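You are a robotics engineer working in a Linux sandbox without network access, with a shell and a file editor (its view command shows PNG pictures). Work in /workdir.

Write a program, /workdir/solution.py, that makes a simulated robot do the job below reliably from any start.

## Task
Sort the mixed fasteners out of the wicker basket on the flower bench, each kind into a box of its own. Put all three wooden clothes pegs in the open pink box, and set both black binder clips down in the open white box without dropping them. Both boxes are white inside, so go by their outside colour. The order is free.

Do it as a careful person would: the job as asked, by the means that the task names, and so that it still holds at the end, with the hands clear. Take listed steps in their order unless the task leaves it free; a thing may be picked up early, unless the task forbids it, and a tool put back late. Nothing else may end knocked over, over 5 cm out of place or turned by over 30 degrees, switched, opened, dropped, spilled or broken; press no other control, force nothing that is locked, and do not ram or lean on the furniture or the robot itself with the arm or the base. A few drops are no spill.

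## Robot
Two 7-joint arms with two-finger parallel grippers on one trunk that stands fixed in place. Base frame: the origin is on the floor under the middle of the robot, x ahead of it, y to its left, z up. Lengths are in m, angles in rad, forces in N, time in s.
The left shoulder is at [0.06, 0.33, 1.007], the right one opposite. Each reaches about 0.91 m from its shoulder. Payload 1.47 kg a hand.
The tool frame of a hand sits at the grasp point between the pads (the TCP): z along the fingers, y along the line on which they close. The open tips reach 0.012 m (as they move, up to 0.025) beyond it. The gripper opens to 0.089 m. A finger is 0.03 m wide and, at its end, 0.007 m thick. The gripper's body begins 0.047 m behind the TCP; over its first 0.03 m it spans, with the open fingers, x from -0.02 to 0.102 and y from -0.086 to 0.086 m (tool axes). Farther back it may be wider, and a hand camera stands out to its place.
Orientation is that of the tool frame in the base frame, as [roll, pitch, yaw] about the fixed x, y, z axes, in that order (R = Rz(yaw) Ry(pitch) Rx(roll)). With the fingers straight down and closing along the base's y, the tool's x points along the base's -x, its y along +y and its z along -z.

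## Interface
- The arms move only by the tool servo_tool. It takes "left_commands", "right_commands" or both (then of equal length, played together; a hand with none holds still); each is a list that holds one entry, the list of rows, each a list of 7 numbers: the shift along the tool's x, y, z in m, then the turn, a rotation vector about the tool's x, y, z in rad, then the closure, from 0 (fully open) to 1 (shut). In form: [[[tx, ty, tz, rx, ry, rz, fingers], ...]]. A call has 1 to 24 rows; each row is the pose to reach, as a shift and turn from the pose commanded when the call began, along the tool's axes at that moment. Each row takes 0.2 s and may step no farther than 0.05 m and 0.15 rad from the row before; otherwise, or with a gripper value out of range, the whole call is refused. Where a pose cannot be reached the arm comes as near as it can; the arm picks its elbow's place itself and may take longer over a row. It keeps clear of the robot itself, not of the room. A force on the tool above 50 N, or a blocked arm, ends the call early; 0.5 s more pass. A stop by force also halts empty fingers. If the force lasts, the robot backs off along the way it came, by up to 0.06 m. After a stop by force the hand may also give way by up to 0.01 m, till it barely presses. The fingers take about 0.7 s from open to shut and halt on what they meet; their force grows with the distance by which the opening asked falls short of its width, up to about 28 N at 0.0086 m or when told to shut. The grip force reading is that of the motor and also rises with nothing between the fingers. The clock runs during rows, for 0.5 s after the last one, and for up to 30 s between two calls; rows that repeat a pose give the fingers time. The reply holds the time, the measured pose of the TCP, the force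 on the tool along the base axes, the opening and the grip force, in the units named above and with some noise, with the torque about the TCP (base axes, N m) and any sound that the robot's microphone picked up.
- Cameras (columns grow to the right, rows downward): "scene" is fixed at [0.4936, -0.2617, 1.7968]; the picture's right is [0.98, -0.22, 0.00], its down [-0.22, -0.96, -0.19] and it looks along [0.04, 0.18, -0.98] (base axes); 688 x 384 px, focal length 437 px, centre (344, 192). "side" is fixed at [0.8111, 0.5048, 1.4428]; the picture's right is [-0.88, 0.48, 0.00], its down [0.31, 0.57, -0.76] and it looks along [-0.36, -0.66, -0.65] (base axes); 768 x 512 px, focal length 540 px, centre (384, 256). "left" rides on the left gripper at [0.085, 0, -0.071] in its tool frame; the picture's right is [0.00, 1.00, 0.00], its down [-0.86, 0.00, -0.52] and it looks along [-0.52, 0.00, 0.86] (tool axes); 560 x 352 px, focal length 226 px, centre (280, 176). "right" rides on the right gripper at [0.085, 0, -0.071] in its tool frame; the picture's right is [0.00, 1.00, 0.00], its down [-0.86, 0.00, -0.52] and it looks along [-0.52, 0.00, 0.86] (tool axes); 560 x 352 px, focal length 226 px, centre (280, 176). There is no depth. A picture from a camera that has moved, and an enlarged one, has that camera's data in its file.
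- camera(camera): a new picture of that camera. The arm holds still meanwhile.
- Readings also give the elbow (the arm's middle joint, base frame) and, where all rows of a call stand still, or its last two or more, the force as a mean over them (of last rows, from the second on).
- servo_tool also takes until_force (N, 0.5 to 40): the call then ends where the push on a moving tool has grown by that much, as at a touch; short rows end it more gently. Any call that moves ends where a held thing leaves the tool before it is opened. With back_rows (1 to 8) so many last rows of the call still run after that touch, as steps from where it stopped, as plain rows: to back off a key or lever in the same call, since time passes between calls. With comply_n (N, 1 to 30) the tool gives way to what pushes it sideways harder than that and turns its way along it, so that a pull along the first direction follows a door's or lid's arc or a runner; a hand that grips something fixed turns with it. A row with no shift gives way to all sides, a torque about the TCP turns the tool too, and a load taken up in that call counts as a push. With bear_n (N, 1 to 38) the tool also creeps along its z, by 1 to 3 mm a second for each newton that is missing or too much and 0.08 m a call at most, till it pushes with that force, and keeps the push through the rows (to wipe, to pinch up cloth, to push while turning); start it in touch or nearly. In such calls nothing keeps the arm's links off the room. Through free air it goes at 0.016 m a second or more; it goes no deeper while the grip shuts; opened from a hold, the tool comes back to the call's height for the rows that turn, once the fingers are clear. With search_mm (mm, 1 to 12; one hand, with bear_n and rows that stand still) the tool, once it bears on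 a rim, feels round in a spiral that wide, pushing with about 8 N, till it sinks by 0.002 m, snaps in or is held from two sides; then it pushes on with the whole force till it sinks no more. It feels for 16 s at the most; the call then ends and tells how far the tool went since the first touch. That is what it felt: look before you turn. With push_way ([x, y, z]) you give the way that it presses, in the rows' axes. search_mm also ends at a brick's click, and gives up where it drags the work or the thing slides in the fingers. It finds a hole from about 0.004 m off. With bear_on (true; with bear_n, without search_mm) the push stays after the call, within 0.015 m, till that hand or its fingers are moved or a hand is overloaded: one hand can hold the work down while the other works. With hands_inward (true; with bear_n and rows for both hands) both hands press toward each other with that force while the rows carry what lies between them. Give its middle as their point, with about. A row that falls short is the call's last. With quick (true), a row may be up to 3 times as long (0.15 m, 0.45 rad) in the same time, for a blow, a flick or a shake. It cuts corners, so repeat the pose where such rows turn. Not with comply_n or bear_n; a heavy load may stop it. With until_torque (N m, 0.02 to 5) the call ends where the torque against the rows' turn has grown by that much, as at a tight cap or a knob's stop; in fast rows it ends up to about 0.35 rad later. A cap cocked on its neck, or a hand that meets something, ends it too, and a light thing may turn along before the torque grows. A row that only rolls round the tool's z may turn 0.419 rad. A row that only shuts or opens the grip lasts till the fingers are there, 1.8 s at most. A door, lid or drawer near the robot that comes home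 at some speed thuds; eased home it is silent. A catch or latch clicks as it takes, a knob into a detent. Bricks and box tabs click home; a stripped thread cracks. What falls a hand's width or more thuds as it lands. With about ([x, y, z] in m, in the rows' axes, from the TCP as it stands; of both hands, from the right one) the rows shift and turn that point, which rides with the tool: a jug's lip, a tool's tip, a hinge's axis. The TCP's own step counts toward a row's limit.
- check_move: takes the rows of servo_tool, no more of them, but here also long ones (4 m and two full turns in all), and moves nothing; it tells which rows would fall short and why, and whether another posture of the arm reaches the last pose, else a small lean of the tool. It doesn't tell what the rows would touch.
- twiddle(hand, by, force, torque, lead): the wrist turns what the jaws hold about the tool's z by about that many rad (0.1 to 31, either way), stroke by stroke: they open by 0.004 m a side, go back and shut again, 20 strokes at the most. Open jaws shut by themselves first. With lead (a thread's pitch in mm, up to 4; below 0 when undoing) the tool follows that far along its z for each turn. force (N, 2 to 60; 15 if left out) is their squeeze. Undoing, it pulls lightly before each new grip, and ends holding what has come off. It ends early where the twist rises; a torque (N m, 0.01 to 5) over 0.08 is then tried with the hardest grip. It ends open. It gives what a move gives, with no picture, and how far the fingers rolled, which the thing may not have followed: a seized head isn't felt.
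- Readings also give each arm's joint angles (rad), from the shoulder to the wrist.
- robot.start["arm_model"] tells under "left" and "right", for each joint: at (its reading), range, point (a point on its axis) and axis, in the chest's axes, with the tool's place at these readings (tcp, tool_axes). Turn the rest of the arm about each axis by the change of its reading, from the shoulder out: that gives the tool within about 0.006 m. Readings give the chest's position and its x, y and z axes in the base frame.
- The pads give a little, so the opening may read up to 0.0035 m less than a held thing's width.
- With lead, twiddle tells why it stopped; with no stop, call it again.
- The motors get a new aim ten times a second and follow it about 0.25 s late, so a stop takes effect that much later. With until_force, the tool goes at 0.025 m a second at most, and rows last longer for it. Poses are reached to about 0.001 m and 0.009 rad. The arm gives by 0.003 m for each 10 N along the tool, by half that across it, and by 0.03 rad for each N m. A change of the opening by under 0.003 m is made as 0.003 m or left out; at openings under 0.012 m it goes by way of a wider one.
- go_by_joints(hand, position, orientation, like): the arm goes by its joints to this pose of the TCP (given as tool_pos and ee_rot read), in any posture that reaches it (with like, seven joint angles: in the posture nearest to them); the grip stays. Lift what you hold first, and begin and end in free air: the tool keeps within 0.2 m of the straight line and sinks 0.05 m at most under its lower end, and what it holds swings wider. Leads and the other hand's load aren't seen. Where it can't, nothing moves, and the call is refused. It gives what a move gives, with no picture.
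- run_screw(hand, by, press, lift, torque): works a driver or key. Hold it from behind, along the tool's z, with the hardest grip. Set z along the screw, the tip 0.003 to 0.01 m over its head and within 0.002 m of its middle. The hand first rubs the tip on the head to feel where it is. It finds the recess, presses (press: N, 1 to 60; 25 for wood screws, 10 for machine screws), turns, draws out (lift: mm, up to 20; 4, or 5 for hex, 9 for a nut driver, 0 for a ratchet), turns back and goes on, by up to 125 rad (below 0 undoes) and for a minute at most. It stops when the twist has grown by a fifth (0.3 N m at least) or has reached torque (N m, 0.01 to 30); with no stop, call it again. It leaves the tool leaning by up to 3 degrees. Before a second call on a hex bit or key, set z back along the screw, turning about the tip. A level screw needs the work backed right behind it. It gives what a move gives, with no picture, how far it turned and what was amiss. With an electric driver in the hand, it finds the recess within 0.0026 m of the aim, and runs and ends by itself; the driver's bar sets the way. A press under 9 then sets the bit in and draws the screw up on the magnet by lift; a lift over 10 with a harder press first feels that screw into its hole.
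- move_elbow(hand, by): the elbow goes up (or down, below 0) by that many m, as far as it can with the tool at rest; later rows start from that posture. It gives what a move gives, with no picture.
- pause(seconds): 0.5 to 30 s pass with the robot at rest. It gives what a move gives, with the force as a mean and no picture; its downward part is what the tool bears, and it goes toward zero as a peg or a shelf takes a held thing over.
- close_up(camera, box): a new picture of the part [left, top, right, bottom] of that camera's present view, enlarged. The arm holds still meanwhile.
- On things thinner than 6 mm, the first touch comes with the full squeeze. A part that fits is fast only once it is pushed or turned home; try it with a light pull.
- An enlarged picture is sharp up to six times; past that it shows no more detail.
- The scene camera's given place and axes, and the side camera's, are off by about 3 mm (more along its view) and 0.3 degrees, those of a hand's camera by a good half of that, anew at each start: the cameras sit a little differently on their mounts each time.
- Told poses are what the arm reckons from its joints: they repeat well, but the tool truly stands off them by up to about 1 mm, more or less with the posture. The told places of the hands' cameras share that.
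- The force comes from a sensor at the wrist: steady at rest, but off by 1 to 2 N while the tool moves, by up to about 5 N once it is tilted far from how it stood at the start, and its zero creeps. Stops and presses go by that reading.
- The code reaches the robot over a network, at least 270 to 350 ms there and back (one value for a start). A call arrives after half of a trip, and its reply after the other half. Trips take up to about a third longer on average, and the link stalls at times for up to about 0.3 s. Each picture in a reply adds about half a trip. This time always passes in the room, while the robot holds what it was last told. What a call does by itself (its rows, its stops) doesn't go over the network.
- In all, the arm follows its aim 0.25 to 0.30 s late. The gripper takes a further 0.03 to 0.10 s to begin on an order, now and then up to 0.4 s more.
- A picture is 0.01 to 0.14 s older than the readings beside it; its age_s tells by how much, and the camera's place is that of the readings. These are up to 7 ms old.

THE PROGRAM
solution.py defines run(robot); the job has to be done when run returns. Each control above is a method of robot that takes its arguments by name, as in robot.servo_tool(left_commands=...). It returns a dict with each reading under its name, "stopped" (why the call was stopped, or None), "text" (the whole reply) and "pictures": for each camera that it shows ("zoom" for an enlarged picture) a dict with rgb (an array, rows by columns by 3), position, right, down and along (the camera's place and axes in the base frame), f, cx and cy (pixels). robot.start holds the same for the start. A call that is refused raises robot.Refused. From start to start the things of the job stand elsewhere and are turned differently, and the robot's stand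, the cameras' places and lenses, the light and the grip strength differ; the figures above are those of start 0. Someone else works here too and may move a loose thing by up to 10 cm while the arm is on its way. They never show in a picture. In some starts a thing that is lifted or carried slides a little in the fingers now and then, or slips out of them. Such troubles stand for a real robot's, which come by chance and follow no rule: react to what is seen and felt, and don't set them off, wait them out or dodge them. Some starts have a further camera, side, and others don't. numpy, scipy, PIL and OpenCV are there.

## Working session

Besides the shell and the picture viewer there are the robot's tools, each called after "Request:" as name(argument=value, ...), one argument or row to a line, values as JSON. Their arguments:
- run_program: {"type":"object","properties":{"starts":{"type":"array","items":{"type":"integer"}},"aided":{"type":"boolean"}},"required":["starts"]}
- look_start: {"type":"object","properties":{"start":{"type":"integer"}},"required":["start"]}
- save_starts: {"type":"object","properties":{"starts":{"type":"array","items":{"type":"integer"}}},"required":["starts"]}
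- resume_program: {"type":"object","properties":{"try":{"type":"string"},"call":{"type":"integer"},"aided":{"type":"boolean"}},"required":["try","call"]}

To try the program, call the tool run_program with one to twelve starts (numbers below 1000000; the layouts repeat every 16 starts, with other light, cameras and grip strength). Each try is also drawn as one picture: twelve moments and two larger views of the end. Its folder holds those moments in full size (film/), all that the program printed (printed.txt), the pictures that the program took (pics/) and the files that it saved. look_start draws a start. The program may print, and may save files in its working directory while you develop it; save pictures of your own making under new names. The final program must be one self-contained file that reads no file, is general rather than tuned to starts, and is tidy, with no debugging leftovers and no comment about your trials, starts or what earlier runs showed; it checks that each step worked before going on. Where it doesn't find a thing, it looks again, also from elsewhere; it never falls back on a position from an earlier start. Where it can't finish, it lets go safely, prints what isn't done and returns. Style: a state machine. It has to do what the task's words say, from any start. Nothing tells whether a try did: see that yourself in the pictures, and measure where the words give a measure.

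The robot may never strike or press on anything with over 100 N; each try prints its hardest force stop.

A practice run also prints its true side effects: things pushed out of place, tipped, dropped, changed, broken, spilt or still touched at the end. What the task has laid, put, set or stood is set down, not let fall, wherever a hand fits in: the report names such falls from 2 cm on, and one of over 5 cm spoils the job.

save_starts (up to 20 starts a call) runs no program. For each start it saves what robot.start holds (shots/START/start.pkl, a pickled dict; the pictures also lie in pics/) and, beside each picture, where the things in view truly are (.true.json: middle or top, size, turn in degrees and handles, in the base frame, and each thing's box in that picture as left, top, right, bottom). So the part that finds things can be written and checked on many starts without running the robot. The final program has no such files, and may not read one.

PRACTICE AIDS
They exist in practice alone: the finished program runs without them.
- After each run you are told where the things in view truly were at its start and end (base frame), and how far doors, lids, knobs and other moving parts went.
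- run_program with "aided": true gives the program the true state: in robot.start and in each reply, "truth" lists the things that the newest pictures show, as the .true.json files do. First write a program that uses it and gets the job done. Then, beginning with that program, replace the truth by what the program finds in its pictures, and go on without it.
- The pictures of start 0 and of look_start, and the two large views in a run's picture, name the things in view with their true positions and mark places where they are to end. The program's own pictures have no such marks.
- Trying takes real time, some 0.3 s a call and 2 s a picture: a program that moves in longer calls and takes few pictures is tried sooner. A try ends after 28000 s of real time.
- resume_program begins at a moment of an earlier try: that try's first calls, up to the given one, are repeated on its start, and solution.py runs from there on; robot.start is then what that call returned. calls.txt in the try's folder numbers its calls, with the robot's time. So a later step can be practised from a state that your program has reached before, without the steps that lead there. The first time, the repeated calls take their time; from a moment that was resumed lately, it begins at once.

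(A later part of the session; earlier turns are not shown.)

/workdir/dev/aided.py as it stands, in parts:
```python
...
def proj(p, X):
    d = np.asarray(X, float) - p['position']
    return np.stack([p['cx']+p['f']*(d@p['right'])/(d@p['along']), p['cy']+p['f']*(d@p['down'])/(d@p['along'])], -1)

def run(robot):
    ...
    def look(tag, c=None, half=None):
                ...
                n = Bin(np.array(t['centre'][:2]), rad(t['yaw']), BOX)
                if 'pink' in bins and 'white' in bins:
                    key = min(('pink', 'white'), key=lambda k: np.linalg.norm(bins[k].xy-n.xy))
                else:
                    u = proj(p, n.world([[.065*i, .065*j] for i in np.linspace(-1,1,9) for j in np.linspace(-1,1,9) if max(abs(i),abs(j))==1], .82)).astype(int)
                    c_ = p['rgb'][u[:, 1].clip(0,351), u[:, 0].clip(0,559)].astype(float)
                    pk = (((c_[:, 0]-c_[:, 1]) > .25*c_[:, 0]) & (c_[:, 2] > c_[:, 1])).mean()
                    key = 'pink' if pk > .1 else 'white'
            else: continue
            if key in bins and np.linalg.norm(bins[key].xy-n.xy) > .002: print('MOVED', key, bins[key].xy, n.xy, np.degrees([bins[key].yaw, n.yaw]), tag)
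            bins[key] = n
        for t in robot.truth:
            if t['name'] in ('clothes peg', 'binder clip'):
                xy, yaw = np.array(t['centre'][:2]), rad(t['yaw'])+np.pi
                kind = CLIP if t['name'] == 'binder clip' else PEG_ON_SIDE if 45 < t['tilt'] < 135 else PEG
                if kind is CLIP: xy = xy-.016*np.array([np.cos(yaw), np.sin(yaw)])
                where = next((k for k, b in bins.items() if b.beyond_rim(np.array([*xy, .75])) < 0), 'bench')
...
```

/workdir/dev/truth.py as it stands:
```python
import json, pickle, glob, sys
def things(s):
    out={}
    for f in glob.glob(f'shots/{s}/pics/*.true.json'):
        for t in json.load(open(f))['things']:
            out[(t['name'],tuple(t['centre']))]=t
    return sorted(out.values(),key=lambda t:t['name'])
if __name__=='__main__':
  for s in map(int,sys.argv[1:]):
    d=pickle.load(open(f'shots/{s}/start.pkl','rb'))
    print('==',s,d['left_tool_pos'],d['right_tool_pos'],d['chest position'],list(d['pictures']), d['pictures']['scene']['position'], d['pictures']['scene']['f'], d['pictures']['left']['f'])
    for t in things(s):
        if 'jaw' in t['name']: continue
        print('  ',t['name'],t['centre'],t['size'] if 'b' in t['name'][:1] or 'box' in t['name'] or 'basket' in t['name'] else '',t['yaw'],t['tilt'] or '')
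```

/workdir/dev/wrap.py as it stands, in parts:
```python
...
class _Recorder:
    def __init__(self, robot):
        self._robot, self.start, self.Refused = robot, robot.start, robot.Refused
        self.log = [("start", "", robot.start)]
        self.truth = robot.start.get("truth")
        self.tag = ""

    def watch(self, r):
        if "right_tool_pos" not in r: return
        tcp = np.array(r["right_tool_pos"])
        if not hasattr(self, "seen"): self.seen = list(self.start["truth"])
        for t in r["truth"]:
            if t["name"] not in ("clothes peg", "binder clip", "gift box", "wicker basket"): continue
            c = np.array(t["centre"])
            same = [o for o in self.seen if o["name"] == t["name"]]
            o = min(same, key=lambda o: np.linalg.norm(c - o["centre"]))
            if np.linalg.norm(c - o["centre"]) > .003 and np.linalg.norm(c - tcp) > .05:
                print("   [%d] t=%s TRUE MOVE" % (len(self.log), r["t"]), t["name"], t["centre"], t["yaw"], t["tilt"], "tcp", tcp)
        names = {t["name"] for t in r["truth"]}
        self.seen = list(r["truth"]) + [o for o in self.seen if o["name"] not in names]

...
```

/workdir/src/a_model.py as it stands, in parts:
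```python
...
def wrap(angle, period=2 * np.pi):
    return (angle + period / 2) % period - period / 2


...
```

```bash
cd /workdir; python3 - <<'E'
s=open('dev/wrap.py').read()
s=s.replace('''        if not hasattr(self, "seen"): self.seen = list(self.start["truth"])\n''','').replace('''        self.tag = ""\n''','''        self.tag = ""\n        self.seen = list(self.truth or [])\n''')
open('dev/wrap.py','w').write(s)
E
cat > dev/mock.py <<'E'
"""Kinematic smoke test: python3 dev/mock.py [start]"""
import sys,pickle,runpy,numpy as np,os,copy
from scipy.spatial.transform import Rotation as Rot
sys.path.insert(0,'/workdir/dev')
os.chdir('/workdir')
from truth import things
class Refused(Exception): pass
class Mock:
    Refused=Refused
    def __init__(s,n):
        s.start=pickle.load(open(f'shots/{n}/start.pkl','rb')); s.start['truth']=things(n); s.r={k:v for k,v in s.start.items() if k!='pictures'}; s.n=0
    def servo_tool(s,left_commands=None,right_commands=None,**k):
        r=s.r=dict(s.r); s.n+=1
        if s.n>400: sys.exit('400 calls')
        for h,c in(('left',left_commands),('right',right_commands)):
            if c is None: continue
            rows=np.array(c[0],float); assert 1<=len(rows)<=24 and rows.shape[1]==7 and (0<=rows[:,6]).all() and (rows[:,6]<=1).all()
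            d=np.diff(np.vstack([np.zeros(7),rows]),axis=0); assert np.linalg.norm(d[:,:3],axis=1).max()<=.05
            R=Rot.from_euler('xyz',r[h+'_ee_rot'])
            r[h+'_tool_pos']=list(np.array(r[h+'_tool_pos'])+R.apply(rows[-1,:3])); r[h+'_ee_rot']=list((R*Rot.from_rotvec(rows[-1,3:6])).as_euler('xyz'))
            r[h+'_width']=max((1-rows[-1,6])*.0887,.0098)
        return r
    def pic(s):
        R=Rot.from_euler('xyz',s.r['right_ee_rot']).as_matrix()
        return dict(s.start['pictures']['right'],position=np.array(s.r['right_tool_pos'])+R@[.085,0,-.071],right=R@[0,1,0],down=R@[-.856,0,-.517],along=R@[-.517,0,.856])
    def camera(s,camera): return dict(text='',stopped=None,truth=s.start['truth'],pictures={camera:s.pic()})
    def close_up(s,camera,box): return dict(text='',stopped=None,truth=s.start['truth'],pictures={'zoom':s.pic()})
    def pause(s,seconds): return s.r
m=Mock(int(sys.argv[1]) if len(sys.argv)>1 else 1)
os.chdir('/tmp'); runpy.run_path('/workdir/solution.py')['run'](m); print('mock ok',m.n)
E
cat src/a_model.py src/b_plan.py src/c_arm.py dev/aided.py dev/wrap.py > solution.py; python3 dev/mock.py | tail -3
```

```text
clothes peg [0.55 0.16] grasp [90. 15.  0.] 0.022 0.0261
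 down True [0. 0. 0.] [-0. -0.  0.]
 width 0.0098 0.1 [0.0, 0.0, 0.0]
Traceback (most recent call last):
  File "/workdir/dev/mock.py", line 30, in <module>
    os.chdir('/tmp'); runpy.run_path('/workdir/solution.py')['run'](m); print('mock ok',m.n)
                      ~~~~~~~~~~~~~~~~~~~~~~~~~~~~~~~~~~~~~~~~~~~~~^^^
  File "/workdir/solution.py", line 592, in run
    _run(rec)
    ~~~~^^^^^
  File "/workdir/solution.py", line 515, in run
    look('lifted'); print(' lifted', ok, arm.width)
    ~~~~^^^^^^^^^^
  File "/workdir/solution.py", line 476, in look
    u = proj(p, n.world([[.065*i, .065*j] for i in np.linspace(-1,1,9) for j in np.linspace(-1,1,9) if max(abs(i),abs(j))==1], .82)).astype(int)
        ~~~~^^^^^^^^^^^^^^^^^^^^^^^^^^^^^^^^^^^^^^^^^^^^^^^^^^^^^^^^^^^^^^^^^^^^^^^^^^^^^^^^^^^^^^^^^^^^^^^^^^^^^^^^^^^^^^^^^^^^^^^^
  File "/workdir/solution.py", line 449, in proj
    d = np.asarray(X, float) - p['position']
                               ~^^^^^^^^^^^^
TypeError: 'NoneType' object is not subscriptable
```

```bash
cd /workdir; python3 - <<'E'
s=open('dev/aided.py').read()
a=s.index("                    u = proj(p, n.world"); b=s.index("            else: continue")
s=s[:a]+"                    key = 'white' if 'pink' in bins else 'pink'\n"+s[b:]
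open('dev/aided.py','w').write(s)
E
cat src/a_model.py src/b_plan.py src/c_arm.py dev/aided.py dev/wrap.py > solution.py; python3 dev/mock.py | tail -2
```

```text
[('binder clip', 'basket'), ('binder clip', 'basket'), ('clothes peg', 'basket'), ('clothes peg', 'basket'), ('clothes peg', 'basket')]
mock ok 111
```

Request:
run_program(
  starts=[1,3,4,6],
  aided=true,
)

```text
start 1: the program ran to its end; ended at 262 s after 124 calls; force stops 0; side effects: none; picture: runs/010_start1/film.png
truly, at the start (base frame, m): clothes peg middle [0.525, 0.08, 0.751], turned -90.0 degrees; gift box middle [0.5, -0.386, 0.788], turned -71.0 degrees; clothes peg middle [0.585, 0.01, 0.751], turned -90.0 degrees; clothes peg middle [0.55, 0.16, 0.751], turned -90.0 degrees; binder clip middle [0.58, 0.095, 0.751], turned -90.0 degrees; gift box middle [0.436, -0.183, 0.788], turned -79.0 degrees; binder clip middle [0.53, 0.01, 0.751], turned -90.0 degrees; wicker basket middle [0.53, 0.1, 0.805], turned -90.0 degrees; clothes peg jaw middle [0.55, 0.155, 0.76], turned to -0.0 degrees (shut 0.0, open 17.0); clothes peg jaw middle [0.525, 0.075, 0.76], turned to -0.0 degrees (shut 0.0, open 17.0); binder clip jaw middle [0.58, 0.09, 0.761], turned to -0.0 degrees (shut 0.0, open 28.0); binder clip jaw middle [0.53, 0.005, 0.761], turned to -0.0 degrees (shut 0.0, open 28.0); clothes peg jaw middle [0.585, 0.005, 0.76], turned to -0.0 degrees (shut 0.0, open 17.0)
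truly, at the end (base frame, m): clothes peg middle [0.478, -0.366, 0.747], turned -118.0 degrees; gift box middle [0.5, -0.386, 0.788], turned -71.0 degrees; clothes peg middle [0.492, -0.402, 0.747], turned -116.0 degrees; clothes peg middle [0.529, -0.391, 0.747], turned -115.0 degrees; binder clip middle [0.474, -0.208, 0.747], turned 145.0 degrees; gift box middle [0.436, -0.183, 0.788], turned -79.0 degrees; binder clip middle [0.42, -0.172, 0.747], turned -34.0 degrees; binder clip jaw middle [0.47, -0.205, 0.757], turned to -0.0 degrees (shut 0.0, open 28.0); binder clip jaw middle [0.424, -0.175, 0.757], turned to -0.0 degrees (shut 0.0, open 28.0); clothes peg jaw middle [0.476, -0.369, 0.756], turned to -0.0 degrees (shut 0.0, open 17.0); clothes peg jaw middle [0.528, -0.394, 0.756], turned to -0.0 degrees (shut 0.0, open 17.0); clothes peg jaw middle [0.49, -0.406, 0.756], turned to -0.0 degrees (shut 0.0, open 17.0); wicker basket middle [0.53, 0.1, 0.805], turned -90.0 degrees; tool drawer middle [0.575, -0.198, 0.617], slid to 0.0 (shut 0.0, open 0.3); black paper offcut middle [0.807, -0.197, 0.744], its own corners [[0.733, -0.14, 0.756], [0.75, -0.255, 0.751], [0.875, -0.279, 0.741], [0.869, -0.115, 0.74]], 100% lying open; gold wrapping sheet middle [0.787, -0.373, 0.747], its own corners [[0.699, -0.301, 0.75], [0.715, -0.462, 0.74], [0.874, -0.448, 0.74], [0.86, -0.284, 0.74]], 100% lying open
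truly, parts that move: clothes peg jaw turns from 0 (shut) to 17 (open) degrees: -0 at the start, -0 to -0 on the way, -0 at the end; clothes peg jaw turns from 0 (shut) to 17 (open) degrees: -0 at the start, -0 to -0 on the way, -0 at the end; binder clip jaw turns from 0 (shut) to 28 (open) degrees: -0 at the start, -0 to -0 on the way, -0 at the end; binder clip jaw turns from 0 (shut) to 28 (open) degrees: -0 at the start, -0 to -0 on the way, -0 at the end; clothes peg jaw turns from 0 (shut) to 17 (open) degrees: -0 at the start, -0 to -0 on the way, -0 at the end; binder clip jaw turns from 0 (shut) to 28 (open) degrees: -0 at the start, -0 to -0 on the way, -0 at the end; clothes peg jaw turns from 0 (shut) to 17 (open) degrees: -0 at the start, -0 to -0 on the way, -0 at the end; ribbon drawer slides from 0 (shut) to 300 (open) mm: 0 at the start, 0 to 0 on the way, 0 at the end
costs [0.1, 1.8, 0.1, 2.9, 1.3]
clothes peg [0.55 0.16] grasp [90. 15.  0.] 0.022 0.0261
 down True [-0.0002  0.0003  0.0006] [-0.4  0.  -0.1]
 width 0.0097 27.8 [-0.1, 0.3, -0.1]
 lifted True 0.0097
 set down [ 64.  10. -14.] [0.01  0.021] 0.0071 0.0097
 touch True [ 0.0004 -0.0002 -0.0025] 0.0097
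costs [0.1, 1.8, 2.9, 1.3]
clothes peg [0.525 0.08 ] grasp [90. 15.  0.] 0.022 0.0411
   [35] t=75.7 TRUE MOVE clothes peg [0.516, 0.163, 0.751] -85.0 0 tcp [0.5255 0.076  0.7772]
 down True [ 0.0005 -0.0002  0.0001] [ 0.   0.2 -0.2]
 width 0.0 22.9 [0.1, 0.0, -0.2]
 lifted True 0.0
costs [0.1, 1.8, 2.9, 1.3]
clothes peg [0.516 0.163] grasp [95. 15.  0.] 0.022 0.0268
 down True [ 0.0002 -0.0004  0.0005] [-0.1 -0.2 -0.3]
 width 0.0097 27.5 [0.2, -0.1, -0.3]
 lifted True 0.0097
 set down [64. 10. 14.] [-0.021 -0.01 ] 0.0071 0.0097
 touch True [-0.0006 -0.0005 -0.0028] 0.0097
costs [1.8, 2.9, 1.3]
binder clip [ 0.53  -0.006] grasp [90.  0.  0.] 0.044 0.0087
 down True [0.0002 0.0003 0.    ] [ 0.3 -0.1 -0. ]
 width 0.0319 27.9 [0.5, 0.1, -0.1]
 lifted True 0.0319
 set down [146.   5.   0.] [-0.003 -0.003] 0.0071 0.0319
 touch True [ 0.0002  0.0002 -0.0003] 0.0319
costs [1.8, 2.9]
clothes peg [0.585 0.01 ] grasp [-90.  15.  12.] 0.022 0.0076
 down True [-0.     -0.0003  0.0002] [ 0.  -0.3  0.1]
 width 0.0097 27.8 [0.5, 0.1, -0.4]
 lifted True 0.0097
 set down [-116.   10.    0.] [ 0.005 -0.005] 0.0136 0.0097
 touch True [-0.0001 -0.0001 -0.0034] 0.0097
costs [2.9]
binder clip [0.58  0.079] grasp [ 90.   0. -12.] 0.044 0.0064
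 down True [0.0001 0.0007 0.0004] [-0.   0.4 -0.1]
 width 0.0332 28.3 [0.1, 0.1, 0.1]
 lifted True 0.0332
 set down [-34.  20.   0.] [0.014 0.014] 0.005 0.0332
 touch True [-0.0001  0.0001  0.0009] 0.0332
clothes peg [0.478, -0.366, 0.747] -118.0 0
clothes peg [0.492, -0.402, 0.747] -116.0 0
clothes peg [0.529, -0.391, 0.747] -115.0 0
binder clip [0.474, -0.208, 0.747] 145.0 0
binder clip [0.42, -0.172, 0.747] -34.0 0
[('clothes peg', 'pink'), ('clothes peg', 'pink'), ('clothes peg', 'pink'), ('binder clip', 'white'), ('binder clip', 'white')]

start 3: the program ran to its end; ended at 264 s after 125 calls; force stops 0; side effects: none; picture: runs/010_start3/film.png
truly, at the start (base frame, m): clothes peg middle [0.575, 0.03, 0.751], turned -90.0 degrees; gift box middle [0.57, -0.436, 0.788], turned -20.0 degrees; clothes peg middle [0.635, -0.04, 0.751], turned -90.0 degrees; clothes peg middle [0.6, 0.11, 0.751], turned -90.0 degrees; binder clip middle [0.63, 0.045, 0.751], turned -90.0 degrees; gift box middle [0.52, -0.25, 0.788], turned -90.0 degrees; binder clip middle [0.58, -0.04, 0.751], turned -90.0 degrees; wicker basket middle [0.58, 0.05, 0.805], turned -90.0 degrees; clothes peg jaw middle [0.575, 0.025, 0.76], turned to -0.0 degrees (shut 0.0, open 17.0); clothes peg jaw middle [0.6, 0.105, 0.76], turned to -0.0 degrees (shut 0.0, open 17.0); binder clip jaw middle [0.58, -0.045, 0.761], turned to -0.0 degrees (shut 0.0, open 28.0); binder clip jaw middle [0.63, 0.04, 0.761], turned to -0.0 degrees (shut 0.0, open 28.0)
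truly, at the end (base frame, m): clothes peg middle [0.565, -0.406, 0.747], turned -157.0 degrees; gift box middle [0.57, -0.436, 0.788], turned -20.0 degrees; clothes peg middle [0.586, -0.428, 0.747], turned 25.0 degrees; clothes peg middle [0.59, -0.457, 0.747], turned -154.0 degrees; binder clip middle [0.488, -0.282, 0.747], turned 44.0 degrees; gift box middle [0.52, -0.25, 0.788], turned -90.0 degrees; binder clip middle [0.533, -0.236, 0.747], turned -135.0 degrees; binder clip jaw middle [0.491, -0.279, 0.757], turned to -0.0 degrees (shut 0.0, open 28.0); binder clip jaw middle [0.529, -0.239, 0.757], turned to -0.0 degrees (shut 0.0, open 28.0); clothes peg jaw middle [0.562, -0.408, 0.756], turned to -0.0 degrees (shut 0.0, open 17.0); clothes peg jaw middle [0.59, -0.426, 0.756], turned to -0.0 degrees (shut 0.0, open 17.0); clothes peg jaw middle [0.586, -0.459, 0.756], turned to -0.0 degrees (shut 0.0, open 17.0); tool drawer middle [0.625, -0.248, 0.617], slid to 0.0 (shut 0.0, open 0.3); wicker basket middle [0.58, 0.05, 0.805], turned -90.0 degrees; black paper offcut middle [0.857, -0.247, 0.744], its own corners [[0.783, -0.19, 0.756], [0.8, -0.305, 0.751], [0.925, -0.329, 0.741], [0.919, -0.165, 0.74]], 100% lying open; gold wrapping sheet middle [0.837, -0.423, 0.747], its own corners [[0.749, -0.351, 0.75], [0.765, -0.512, 0.74], [0.924, -0.498, 0.74], [0.91, -0.334, 0.74]], 100% lying open
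truly, parts that move: clothes peg jaw turns from 0 (shut) to 17 (open) degrees: -0 at the start, -0 to -0 on the way, -0 at the end; clothes peg jaw turns from 0 (shut) to 17 (open) degrees: -0 at the start, -0 to -0 on the way, -0 at the end; binder clip jaw turns from 0 (shut) to 28 (open) degrees: -0 at the start, -0 to -0 on the way, -0 at the end; binder clip jaw turns from 0 (shut) to 28 (open) degrees: -0 at the start, -0 to -0 on the way, -0 at the end; clothes peg jaw turns from 0 (shut) to 17 (open) degrees: -0 at the start, -0 to -0 on the way, -0 at the end; ribbon drawer slides from 0 (shut) to 300 (open) mm: 0 at the start, 0 to 0 on the way, 0 at the end; clothes peg jaw turns from 0 (shut) to 17 (open) degrees: -0 at the start, -0 to -0 on the way, -0 at the end; tool drawer slides from 0 (shut) to 300 (open) mm: 0 at the start, 0 to 0 on the way, 0 at the end
costs [0.1, 1.8, 0.1, 2.9, 1.3]
clothes peg [0.6  0.11] grasp [90. 15.  0.] 0.022 0.0261
   [14] t=31.1 TRUE MOVE clothes peg [0.526, 0.133, 0.751] -61.0 0 tcp [0.5997 0.1059 0.7769]
 down True [-0.0003 -0.0003 -0.0002] [ 0.2  0.  -0.1]
 width 0.0 22.5 [0.0, -0.1, 0.2]
 lifted True 0.0
costs [0.1, 1.8, 0.4, 2.9, 1.3]
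clothes peg [0.575 0.03 ] grasp [90. 15.  0.] 0.022 0.0411
 down True [0.0003 0.0003 0.0002] [-0.4  0.1  0.2]
 width 0.0096 28.6 [-0.1, -0.2, 0.1]
 lifted True 0.0096
 set down [25. 10. 14.] [-0.01   0.021] 0.0071 0.0096
 touch True [-0.0003 -0.     -0.0033] 0.0096
costs [1.8, 0.4, 2.9, 1.3]
clothes peg [0.526 0.133] grasp [119.  15.   0.] 0.022 0.008
 down True [0.0008 0.0001 0.0008] [-0.1  0.  -0. ]
 width 0.0096 28.1 [-0.3, -0.3, 0.2]
 lifted True 0.0096
 set down [ 25.   5. -14.] [ 0.016 -0.012] 0.0071 0.0096
 touch True [-0.0003 -0.0004 -0.0024] 0.0096
costs [1.8, 2.9, 1.3]
binder clip [ 0.58  -0.056] grasp [90.  0.  0.] 0.044 0.0087
 down True [ 0.0009 -0.0002  0.0008] [ 0.1 -0.1 -0.2]
 width 0.032 28.1 [-0.2, -0.1, 0.2]
 lifted True 0.032
 set down [45.  5.  0.] [-0.003  0.003] 0.0071 0.032
 touch True [-0.0004  0.0007  0.0007] 0.032
costs [1.8, 2.9]
clothes peg [ 0.635 -0.04 ] grasp [-90.  15.  12.] 0.022 0.0076
 down True [-0.0003 -0.0004  0.0004] [-0.1  0.  -0.2]
 width 0.0096 27.9 [-0.4, -0.2, 0.0]
 lifted True 0.0096
 set down [25. 10.  0.] [0.005 0.005] 0.0136 0.0096
 touch True [ 0.001  -0.0001 -0.0004] 0.0096
costs [2.9]
binder clip [0.63  0.029] grasp [ 90.   0. -12.] 0.044 0.0064
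 down True [-0.0002 -0.0005  0.0003] [-0.   0.1  0.2]
 width 0.0336 27.7 [-0.4, -0.4, 0.1]
 lifted True 0.0336
 set down [-135.   20.    0.] [ 0.014 -0.014] 0.0049 0.0336
 touch True [0.0001 0.0007 0.0002] 0.0336
clothes peg [0.565, -0.406, 0.747] -157.0 0
clothes peg [0.586, -0.428, 0.747] 25.0 0
clothes peg [0.59, -0.457, 0.747] -154.0 0
binder clip [0.488, -0.282, 0.747] 44.0 0
binder clip [0.533, -0.236, 0.747] -135.0 0
[('clothes peg', 'pink'), ('clothes peg', 'pink'), ('clothes peg', 'pink'), ('binder clip', 'white'), ('binder clip', 'white')]

start 4: the program ran to its end; ended at 257 s after 125 calls; force stops 0; side effects: none; picture: runs/010_start4/film.png
truly, at the start (base frame, m): clothes peg middle [0.525, 0.08, 0.751], turned -90.0 degrees; gift box middle [0.63, -0.2, 0.788], turned -90.0 degrees; clothes peg middle [0.585, 0.01, 0.751], turned -90.0 degrees; clothes peg middle [0.55, 0.16, 0.751], turned -90.0 degrees; binder clip middle [0.58, 0.095, 0.751], turned -90.0 degrees; gift box middle [0.456, -0.31, 0.788], turned 129.0 degrees; binder clip middle [0.53, 0.01, 0.751], turned -90.0 degrees; wicker basket middle [0.53, 0.1, 0.805], turned -90.0 degrees; clothes peg jaw middle [0.525, 0.075, 0.76], turned to -0.0 degrees (shut 0.0, open 17.0); clothes peg jaw middle [0.55, 0.155, 0.76], turned to -0.0 degrees (shut 0.0, open 17.0); binder clip jaw middle [0.53, 0.005, 0.761], turned to -0.0 degrees (shut 0.0, open 28.0); binder clip jaw middle [0.58, 0.09, 0.761], turned to -0.0 degrees (shut 0.0, open 28.0); clothes peg jaw middle [0.585, 0.005, 0.76], turned to -0.0 degrees (shut 0.0, open 17.0)
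truly, at the end (base frame, m): clothes peg middle [0.617, -0.174, 0.747], turned -136.0 degrees; gift box middle [0.63, -0.2, 0.788], turned -90.0 degrees; clothes peg middle [0.618, -0.212, 0.747], turned -135.0 degrees; clothes peg middle [0.657, -0.214, 0.747], turned -134.0 degrees; binder clip middle [0.452, -0.355, 0.747], turned 84.0 degrees; gift box middle [0.456, -0.31, 0.788], turned 129.0 degrees; binder clip middle [0.458, -0.291, 0.747], turned -96.0 degrees; binder clip jaw middle [0.453, -0.351, 0.757], turned to -0.0 degrees (shut 0.0, open 28.0); binder clip jaw middle [0.458, -0.296, 0.757], turned to -0.0 degrees (shut 0.0, open 28.0); clothes peg jaw middle [0.615, -0.215, 0.756], turned to -0.0 degrees (shut 0.0, open 17.0); clothes peg jaw middle [0.614, -0.177, 0.756], turned to -0.0 degrees (shut 0.0, open 17.0); clothes peg jaw middle [0.654, -0.217, 0.756], turned to -0.0 degrees (shut 0.0, open 17.0); tool drawer middle [0.575, -0.198, 0.617], slid to 0.0 (shut 0.0, open 0.3); gold wrapping sheet middle [0.787, -0.373, 0.747], its own corners [[0.699, -0.301, 0.75], [0.715, -0.462, 0.74], [0.874, -0.448, 0.74], [0.86, -0.284, 0.74]], 100% lying open; black paper offcut middle [0.807, -0.197, 0.744], its own corners [[0.733, -0.14, 0.756], [0.75, -0.255, 0.751], [0.875, -0.279, 0.741], [0.869, -0.115, 0.74]], 100% lying open
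truly, parts that move: clothes peg jaw turns from 0 (shut) to 17 (open) degrees: -0 at the start, -0 to -0 on the way, -0 at the end; clothes peg jaw turns from 0 (shut) to 17 (open) degrees: -0 at the start, -0 to -0 on the way, -0 at the end; binder clip jaw turns from 0 (shut) to 28 (open) degrees: -0 at the start, -0 to -0 on the way, -0 at the end; binder clip jaw turns from 0 (shut) to 28 (open) degrees: -0 at the start, -0 to -0 on the way, -0 at the end; clothes peg jaw turns from 0 (shut) to 17 (open) degrees: -0 at the start, -0 to -0 on the way, -0 at the end; binder clip jaw turns from 0 (shut) to 28 (open) degrees: -0 at the start, -0 to -0 on the way, -0 at the end; ribbon drawer slides from 0 (shut) to 300 (open) mm: 0 at the start, 0 to 0 on the way, 0 at the end; clothes peg jaw turns from 0 (shut) to 17 (open) degrees: -0 at the start, -0 to -0 on the way, -0 at the end
costs [0.1, 1.8, 0.1, 2.9, 1.3]
clothes peg [0.55 0.16] grasp [90. 15.  0.] 0.022 0.0261
 down True [-0.0001 -0.0002  0.0001] [-0.2  0.  -0. ]
 width 0.0096 27.8 [0.1, 0.0, 0.5]
 lifted True 0.0096
 set down [ 45.  10. -14.] [0.01  0.021] 0.0071 0.0096
 touch True [ 0.0004 -0.0005 -0.0031] 0.0096
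costs [0.1, 1.8, 2.9, 1.3]
clothes peg [0.525 0.08 ] grasp [90. 15.  0.] 0.022 0.0411
   [35] t=72.3 TRUE MOVE clothes peg [0.504, 0.158, 0.751] -82.0 0 tcp [0.5254 0.0761 0.7766]
 down True [ 0.0004 -0.0001 -0.0005] [-0.3 -0.1  0.1]
 width 0.0 19.7 [0.0, 0.1, 0.1]
 lifted True 0.0
costs [0.1, 1.8, 2.9, 1.3]
clothes peg [0.504 0.158] grasp [98. 15.  0.] 0.022 0.0222
 down True [-0.0006  0.0001 -0.0004] [-0.1 -0.2 -0. ]
 width 0.0096 27.8 [0.1, 0.3, 0.0]
 lifted True 0.0096
 set down [45. 10. 14.] [-0.021 -0.01 ] 0.0071 0.0096
 touch True [ 0.      0.     -0.0032] 0.0096
costs [1.8, 2.9, 1.3]
binder clip [ 0.53  -0.006] grasp [90.  0.  0.] 0.044 0.0087
 down True [-0.0003  0.0002  0.0002] [-0.2 -0.3 -0.2]
 width 0.032 28.1 [0.0, 0.1, 0.3]
 lifted True 0.032
 set down [84.  5.  0.] [ 0.003 -0.003] 0.0071 0.032
 touch True [ 0.0005 -0.0002 -0.0001] 0.032
costs [1.8, 2.9]
clothes peg [0.585 0.01 ] grasp [-90.  15.  12.] 0.022 0.0076
 down True [-0.0003 -0.0006 -0.0006] [-0.4 -0.4  0. ]
 width 0.0099 28.0 [0.0, 0.3, 0.3]
 lifted True 0.0099
 set down [-135.   10.    0.] [ 0.005 -0.005] 0.0136 0.0099
 touch False [-0.0002 -0.     -0.0051] 0.0096
costs [2.9]
binder clip [0.58  0.079] grasp [ 90.   0. -12.] 0.044 0.0064
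 down True [0.0002 0.0001 0.0003] [ 0.  -0.1 -0. ]
 width 0.0326 27.2 [0.1, 0.0, 0.2]
 lifted True 0.0326
 set down [-96.  20.   0.] [-0.014  0.014] 0.0051 0.0326
 touch True [0.0002 0.0005 0.0016] 0.0326
clothes peg [0.617, -0.174, 0.747] -136.0 0
clothes peg [0.618, -0.212, 0.747] -135.0 0
clothes peg [0.657, -0.214, 0.747] -134.0 0
binder clip [0.452, -0.355, 0.747] 84.0 0
binder clip [0.458, -0.291, 0.747] -96.0 0
[('clothes peg', 'pink'), ('clothes peg', 'pink'), ('clothes peg', 'pink'), ('binder clip', 'white'), ('binder clip', 'white')]

start 6: the program ran to its end; ended at 264 s after 124 calls; force stops 0; side effects: none; picture: runs/010_start6/film.png
truly, at the start (base frame, m): clothes peg middle [0.475, 0.08, 0.751], turned -90.0 degrees; gift box middle [0.489, -0.384, 0.788], turned -25.0 degrees; clothes peg middle [0.535, 0.01, 0.751], turned -90.0 degrees; clothes peg middle [0.5, 0.16, 0.751], turned -90.0 degrees; binder clip middle [0.53, 0.095, 0.751], turned -90.0 degrees; gift box middle [0.433, -0.163, 0.788], turned 4.0 degrees; binder clip middle [0.48, 0.01, 0.751], turned -90.0 degrees; wicker basket middle [0.48, 0.1, 0.805], turned -90.0 degrees; clothes peg jaw middle [0.475, 0.075, 0.76], turned to -0.0 degrees (shut 0.0, open 17.0); clothes peg jaw middle [0.5, 0.155, 0.76], turned to -0.0 degrees (shut 0.0, open 17.0); binder clip jaw middle [0.48, 0.005, 0.761], turned to -0.0 degrees (shut 0.0, open 28.0); binder clip jaw middle [0.53, 0.09, 0.761], turned to -0.0 degrees (shut 0.0, open 28.0); clothes peg jaw middle [0.535, 0.005, 0.76], turned to -0.0 degrees (shut 0.0, open 17.0)
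truly, at the end (base frame, m): clothes peg middle [0.508, -0.408, 0.747], turned -159.0 degrees; gift box middle [0.489, -0.384, 0.788], turned -25.0 degrees; clothes peg middle [0.505, -0.379, 0.747], turned 19.0 degrees; clothes peg middle [0.488, -0.355, 0.747], turned -162.0 degrees; binder clip middle [0.451, -0.179, 0.747], turned 138.0 degrees; gift box middle [0.433, -0.163, 0.788], turned 4.0 degrees; binder clip middle [0.399, -0.134, 0.747], turned -41.0 degrees; binder clip jaw middle [0.448, -0.176, 0.757], turned to -0.0 degrees (shut 0.0, open 28.0); binder clip jaw middle [0.402, -0.137, 0.757], turned to -0.0 degrees (shut 0.0, open 28.0); clothes peg jaw middle [0.484, -0.356, 0.756], turned to -0.0 degrees (shut 0.0, open 17.0); clothes peg jaw middle [0.509, -0.377, 0.756], turned to -0.0 degrees (shut 0.0, open 17.0); wicker basket middle [0.48, 0.1, 0.805], turned -90.0 degrees; clothes peg jaw middle [0.504, -0.41, 0.756], turned to -0.0 degrees (shut 0.0, open 17.0); tool drawer middle [0.525, -0.198, 0.617], slid to 0.0 (shut 0.0, open 0.3); black paper offcut middle [0.757, -0.197, 0.744], its own corners [[0.683, -0.14, 0.756], [0.7, -0.255, 0.751], [0.825, -0.279, 0.741], [0.819, -0.115, 0.74]], 100% lying open; short maroon offcut middle [0.786, -0.209, 0.742], its own corners [[0.745, -0.181, 0.742], [0.73, -0.256, 0.748], [0.841, -0.284, 0.741], [0.828, -0.115, 0.74]], 100% lying open
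truly, parts that move: clothes peg jaw turns from 0 (shut) to 17 (open) degrees: -0 at the start, -0 to -0 on the way, -0 at the end; clothes peg jaw turns from 0 (shut) to 17 (open) degrees: -0 at the start, -0 to -0 on the way, -0 at the end; binder clip jaw turns from 0 (shut) to 28 (open) degrees: -0 at the start, -0 to -0 on the way, -0 at the end; binder clip jaw turns from 0 (shut) to 28 (open) degrees: -0 at the start, -0 to -0 on the way, -0 at the end; clothes peg jaw turns from 0 (shut) to 17 (open) degrees: -0 at the start, -0 to -0 on the way, -0 at the end; binder clip jaw turns from 0 (shut) to 28 (open) degrees: -0 at the start, -0 to -0 on the way, -0 at the end; ribbon drawer slides from 0 (shut) to 300 (open) mm: 0 at the start, 0 to 0 on the way, 0 at the end; clothes peg jaw turns from 0 (shut) to 17 (open) degrees: -0 at the start, -0 to -0 on the way, -0 at the end
costs [0.1, 1.8, 0.1, 2.9, 1.3]
clothes peg [0.5  0.16] grasp [90. 15.  0.] 0.022 0.0261
 down True [-0.0002 -0.0002 -0.0004] [-0.2 -0.1 -0.3]
 width 0.0096 20.2 [0.1, -0.1, -0.1]
 lifted True 0.0096
 set down [20. 10. 14.] [-0.01   0.021] 0.0071 0.0096
 touch True [ 0.0001 -0.0006 -0.0034] 0.0096
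MOVED pink [ 0.489 -0.384] [ 0.49  -0.386] [-25. -25.] after
costs [0.1, 1.8, 2.9, 1.3]
clothes peg [0.475 0.08 ] grasp [90. 15.  0.] 0.022 0.0411
 down True [0.0003 0.0005 0.0004] [0.1 0.  0. ]
 width 0.0096 20.0 [-0.1, -0.2, -0.1]
 lifted True 0.0096
 set down [ 20.  10. -14.] [ 0.021 -0.01 ] 0.0071 0.0096
 touch True [ 0.0002 -0.0001 -0.0031] 0.0096
MOVED pink [ 0.49  -0.386] [ 0.489 -0.384] [-25. -25.] after
costs [1.8, 2.9, 1.3]
binder clip [ 0.48  -0.006] grasp [90.  0.  0.] 0.044 0.0087
   [56] t=121.1 TRUE MOVE binder clip [0.442, 0.09, 0.751] -84.0 0 tcp [ 0.4791 -0.0027  0.7741]
 down True [-0.0009  0.0003  0.0005] [ 0.   0.1 -0.2]
 width 0.0 16.8 [-0.2, 0.3, 0.0]
 lifted True 0.0
costs [1.8, 2.9, 0.5]
binder clip [0.44367246 0.07408765] grasp [96. 15.  3.] 0.044 0.0075
 down True [-0.     -0.0002  0.0006] [-0.3  0.   0.1]
 width 0.0325 20.2 [0.1, 0.2, -0.2]
 lifted True 0.0325
 set down [139.  20.   0.] [-0.015  0.015] 0.0046 0.0325
 touch True [-0.0001  0.      0.0003] 0.0325
costs [1.8, 2.9]
clothes peg [0.535 0.01 ] grasp [-90.  15.  12.] 0.022 0.0076
 down True [-0.0001  0.0004  0.0001] [-0.1 -0.   0.1]
 width 0.0096 19.6 [-0.1, 0.5, -0.2]
 lifted True 0.0096
 set down [20. 10.  0.] [0.005 0.005] 0.0136 0.0096
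 touch True [ 0.0003 -0.0003 -0.0033] 0.0096
costs [2.9]
binder clip [0.53  0.079] grasp [ 90.   0. -12.] 0.044 0.0064
 down True [ 0.0003 -0.0005 -0.0002] [-0.1 -0.1  0.2]
 width 0.0331 19.4 [0.0, 0.8, 0.1]
 lifted True 0.0331
 set down [-41.   5.   0.] [ 0.003 -0.003] 0.0068 0.0331
 touch True [-0.0001  0.0007  0.0012] 0.0331
clothes peg [0.508, -0.408, 0.747] -159.0 0
clothes peg [0.505, -0.379, 0.747] 19.0 0
clothes peg [0.488, -0.355, 0.747] -162.0 0
binder clip [0.451, -0.179, 0.747] 138.0 0
binder clip [0.399, -0.134, 0.747] -41.0 0
[('clothes peg', 'pink'), ('clothes peg', 'pink'), ('clothes peg', 'pink'), ('binder clip', 'white'), ('binder clip', 'white')]
```

```bash
cd /workdir; for d in $(ls -dt runs/* | head -4); do echo $d; grep -E "MOVE|STOP|thud|sound|width|touch" $d/printed.txt | cut -c1-170; done
```

```text
runs/010_start3
   [14] t=31.1 TRUE MOVE clothes peg [0.526, 0.133, 0.751] -61.0 0 tcp [0.5997 0.1059 0.7769]
 width 0.0 22.5 [0.0, -0.1, 0.2]
 width 0.0096 28.6 [-0.1, -0.2, 0.1]
 touch True [-0.0003 -0.     -0.0033] 0.0096
 width 0.0096 28.1 [-0.3, -0.3, 0.2]
 touch True [-0.0003 -0.0004 -0.0024] 0.0096
 width 0.032 28.1 [-0.2, -0.1, 0.2]
 touch True [-0.0004  0.0007  0.0007] 0.032
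 width 0.0096 27.9 [-0.4, -0.2, 0.0]
 touch True [ 0.001  -0.0001 -0.0004] 0.0096
 width 0.0336 27.7 [-0.4, -0.4, 0.1]
 touch True [0.0001 0.0007 0.0002] 0.0336
runs/010_start6
 width 0.0096 20.2 [0.1, -0.1, -0.1]
 touch True [ 0.0001 -0.0006 -0.0034] 0.0096
MOVED pink [ 0.489 -0.384] [ 0.49  -0.386] [-25. -25.] after
 width 0.0096 20.0 [-0.1, -0.2, -0.1]
 touch True [ 0.0002 -0.0001 -0.0031] 0.0096
MOVED pink [ 0.49  -0.386] [ 0.489 -0.384] [-25. -25.] after
   [56] t=121.1 TRUE MOVE binder clip [0.442, 0.09, 0.751] -84.0 0 tcp [ 0.4791 -0.0027  0.7741]
 width 0.0 16.8 [-0.2, 0.3, 0.0]
 width 0.0325 20.2 [0.1, 0.2, -0.2]
 touch True [-0.0001  0.      0.0003] 0.0325
 width 0.0096 19.6 [-0.1, 0.5, -0.2]
 touch True [ 0.0003 -0.0003 -0.0033] 0.0096
 width 0.0331 19.4 [0.0, 0.8, 0.1]
 touch True [-0.0001  0.0007  0.0012] 0.0331
runs/010_start1
 width 0.0097 27.8 [-0.1, 0.3, -0.1]
 touch True [ 0.0004 -0.0002 -0.0025] 0.0097
   [35] t=75.7 TRUE MOVE clothes peg [0.516, 0.163, 0.751] -85.0 0 tcp [0.5255 0.076  0.7772]
 width 0.0 22.9 [0.1, 0.0, -0.2]
 width 0.0097 27.5 [0.2, -0.1, -0.3]
 touch True [-0.0006 -0.0005 -0.0028] 0.0097
 width 0.0319 27.9 [0.5, 0.1, -0.1]
 touch True [ 0.0002  0.0002 -0.0003] 0.0319
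 width 0.0097 27.8 [0.5, 0.1, -0.4]
 touch True [-0.0001 -0.0001 -0.0034] 0.0097
 width 0.0332 28.3 [0.1, 0.1, 0.1]
 touch True [-0.0001  0.0001  0.0009] 0.0332
runs/010_start4
 width 0.0096 27.8 [0.1, 0.0, 0.5]
 touch True [ 0.0004 -0.0005 -0.0031] 0.0096
   [35] t=72.3 TRUE MOVE clothes peg [0.504, 0.158, 0.751] -82.0 0 tcp [0.5254 0.0761 0.7766]
 width 0.0 19.7 [0.0, 0.1, 0.1]
 width 0.0096 27.8 [0.1, 0.3, 0.0]
 touch True [ 0.      0.     -0.0032] 0.0096
 width 0.032 28.1 [0.0, 0.1, 0.3]
 touch True [ 0.0005 -0.0002 -0.0001] 0.032
 width 0.0099 28.0 [0.0, 0.3, 0.3]
 touch False [-0.0002 -0.     -0.0051] 0.0096
 width 0.0326 27.2 [0.1, 0.0, 0.2]
 touch True [0.0002 0.0005 0.0016] 0.0326
```

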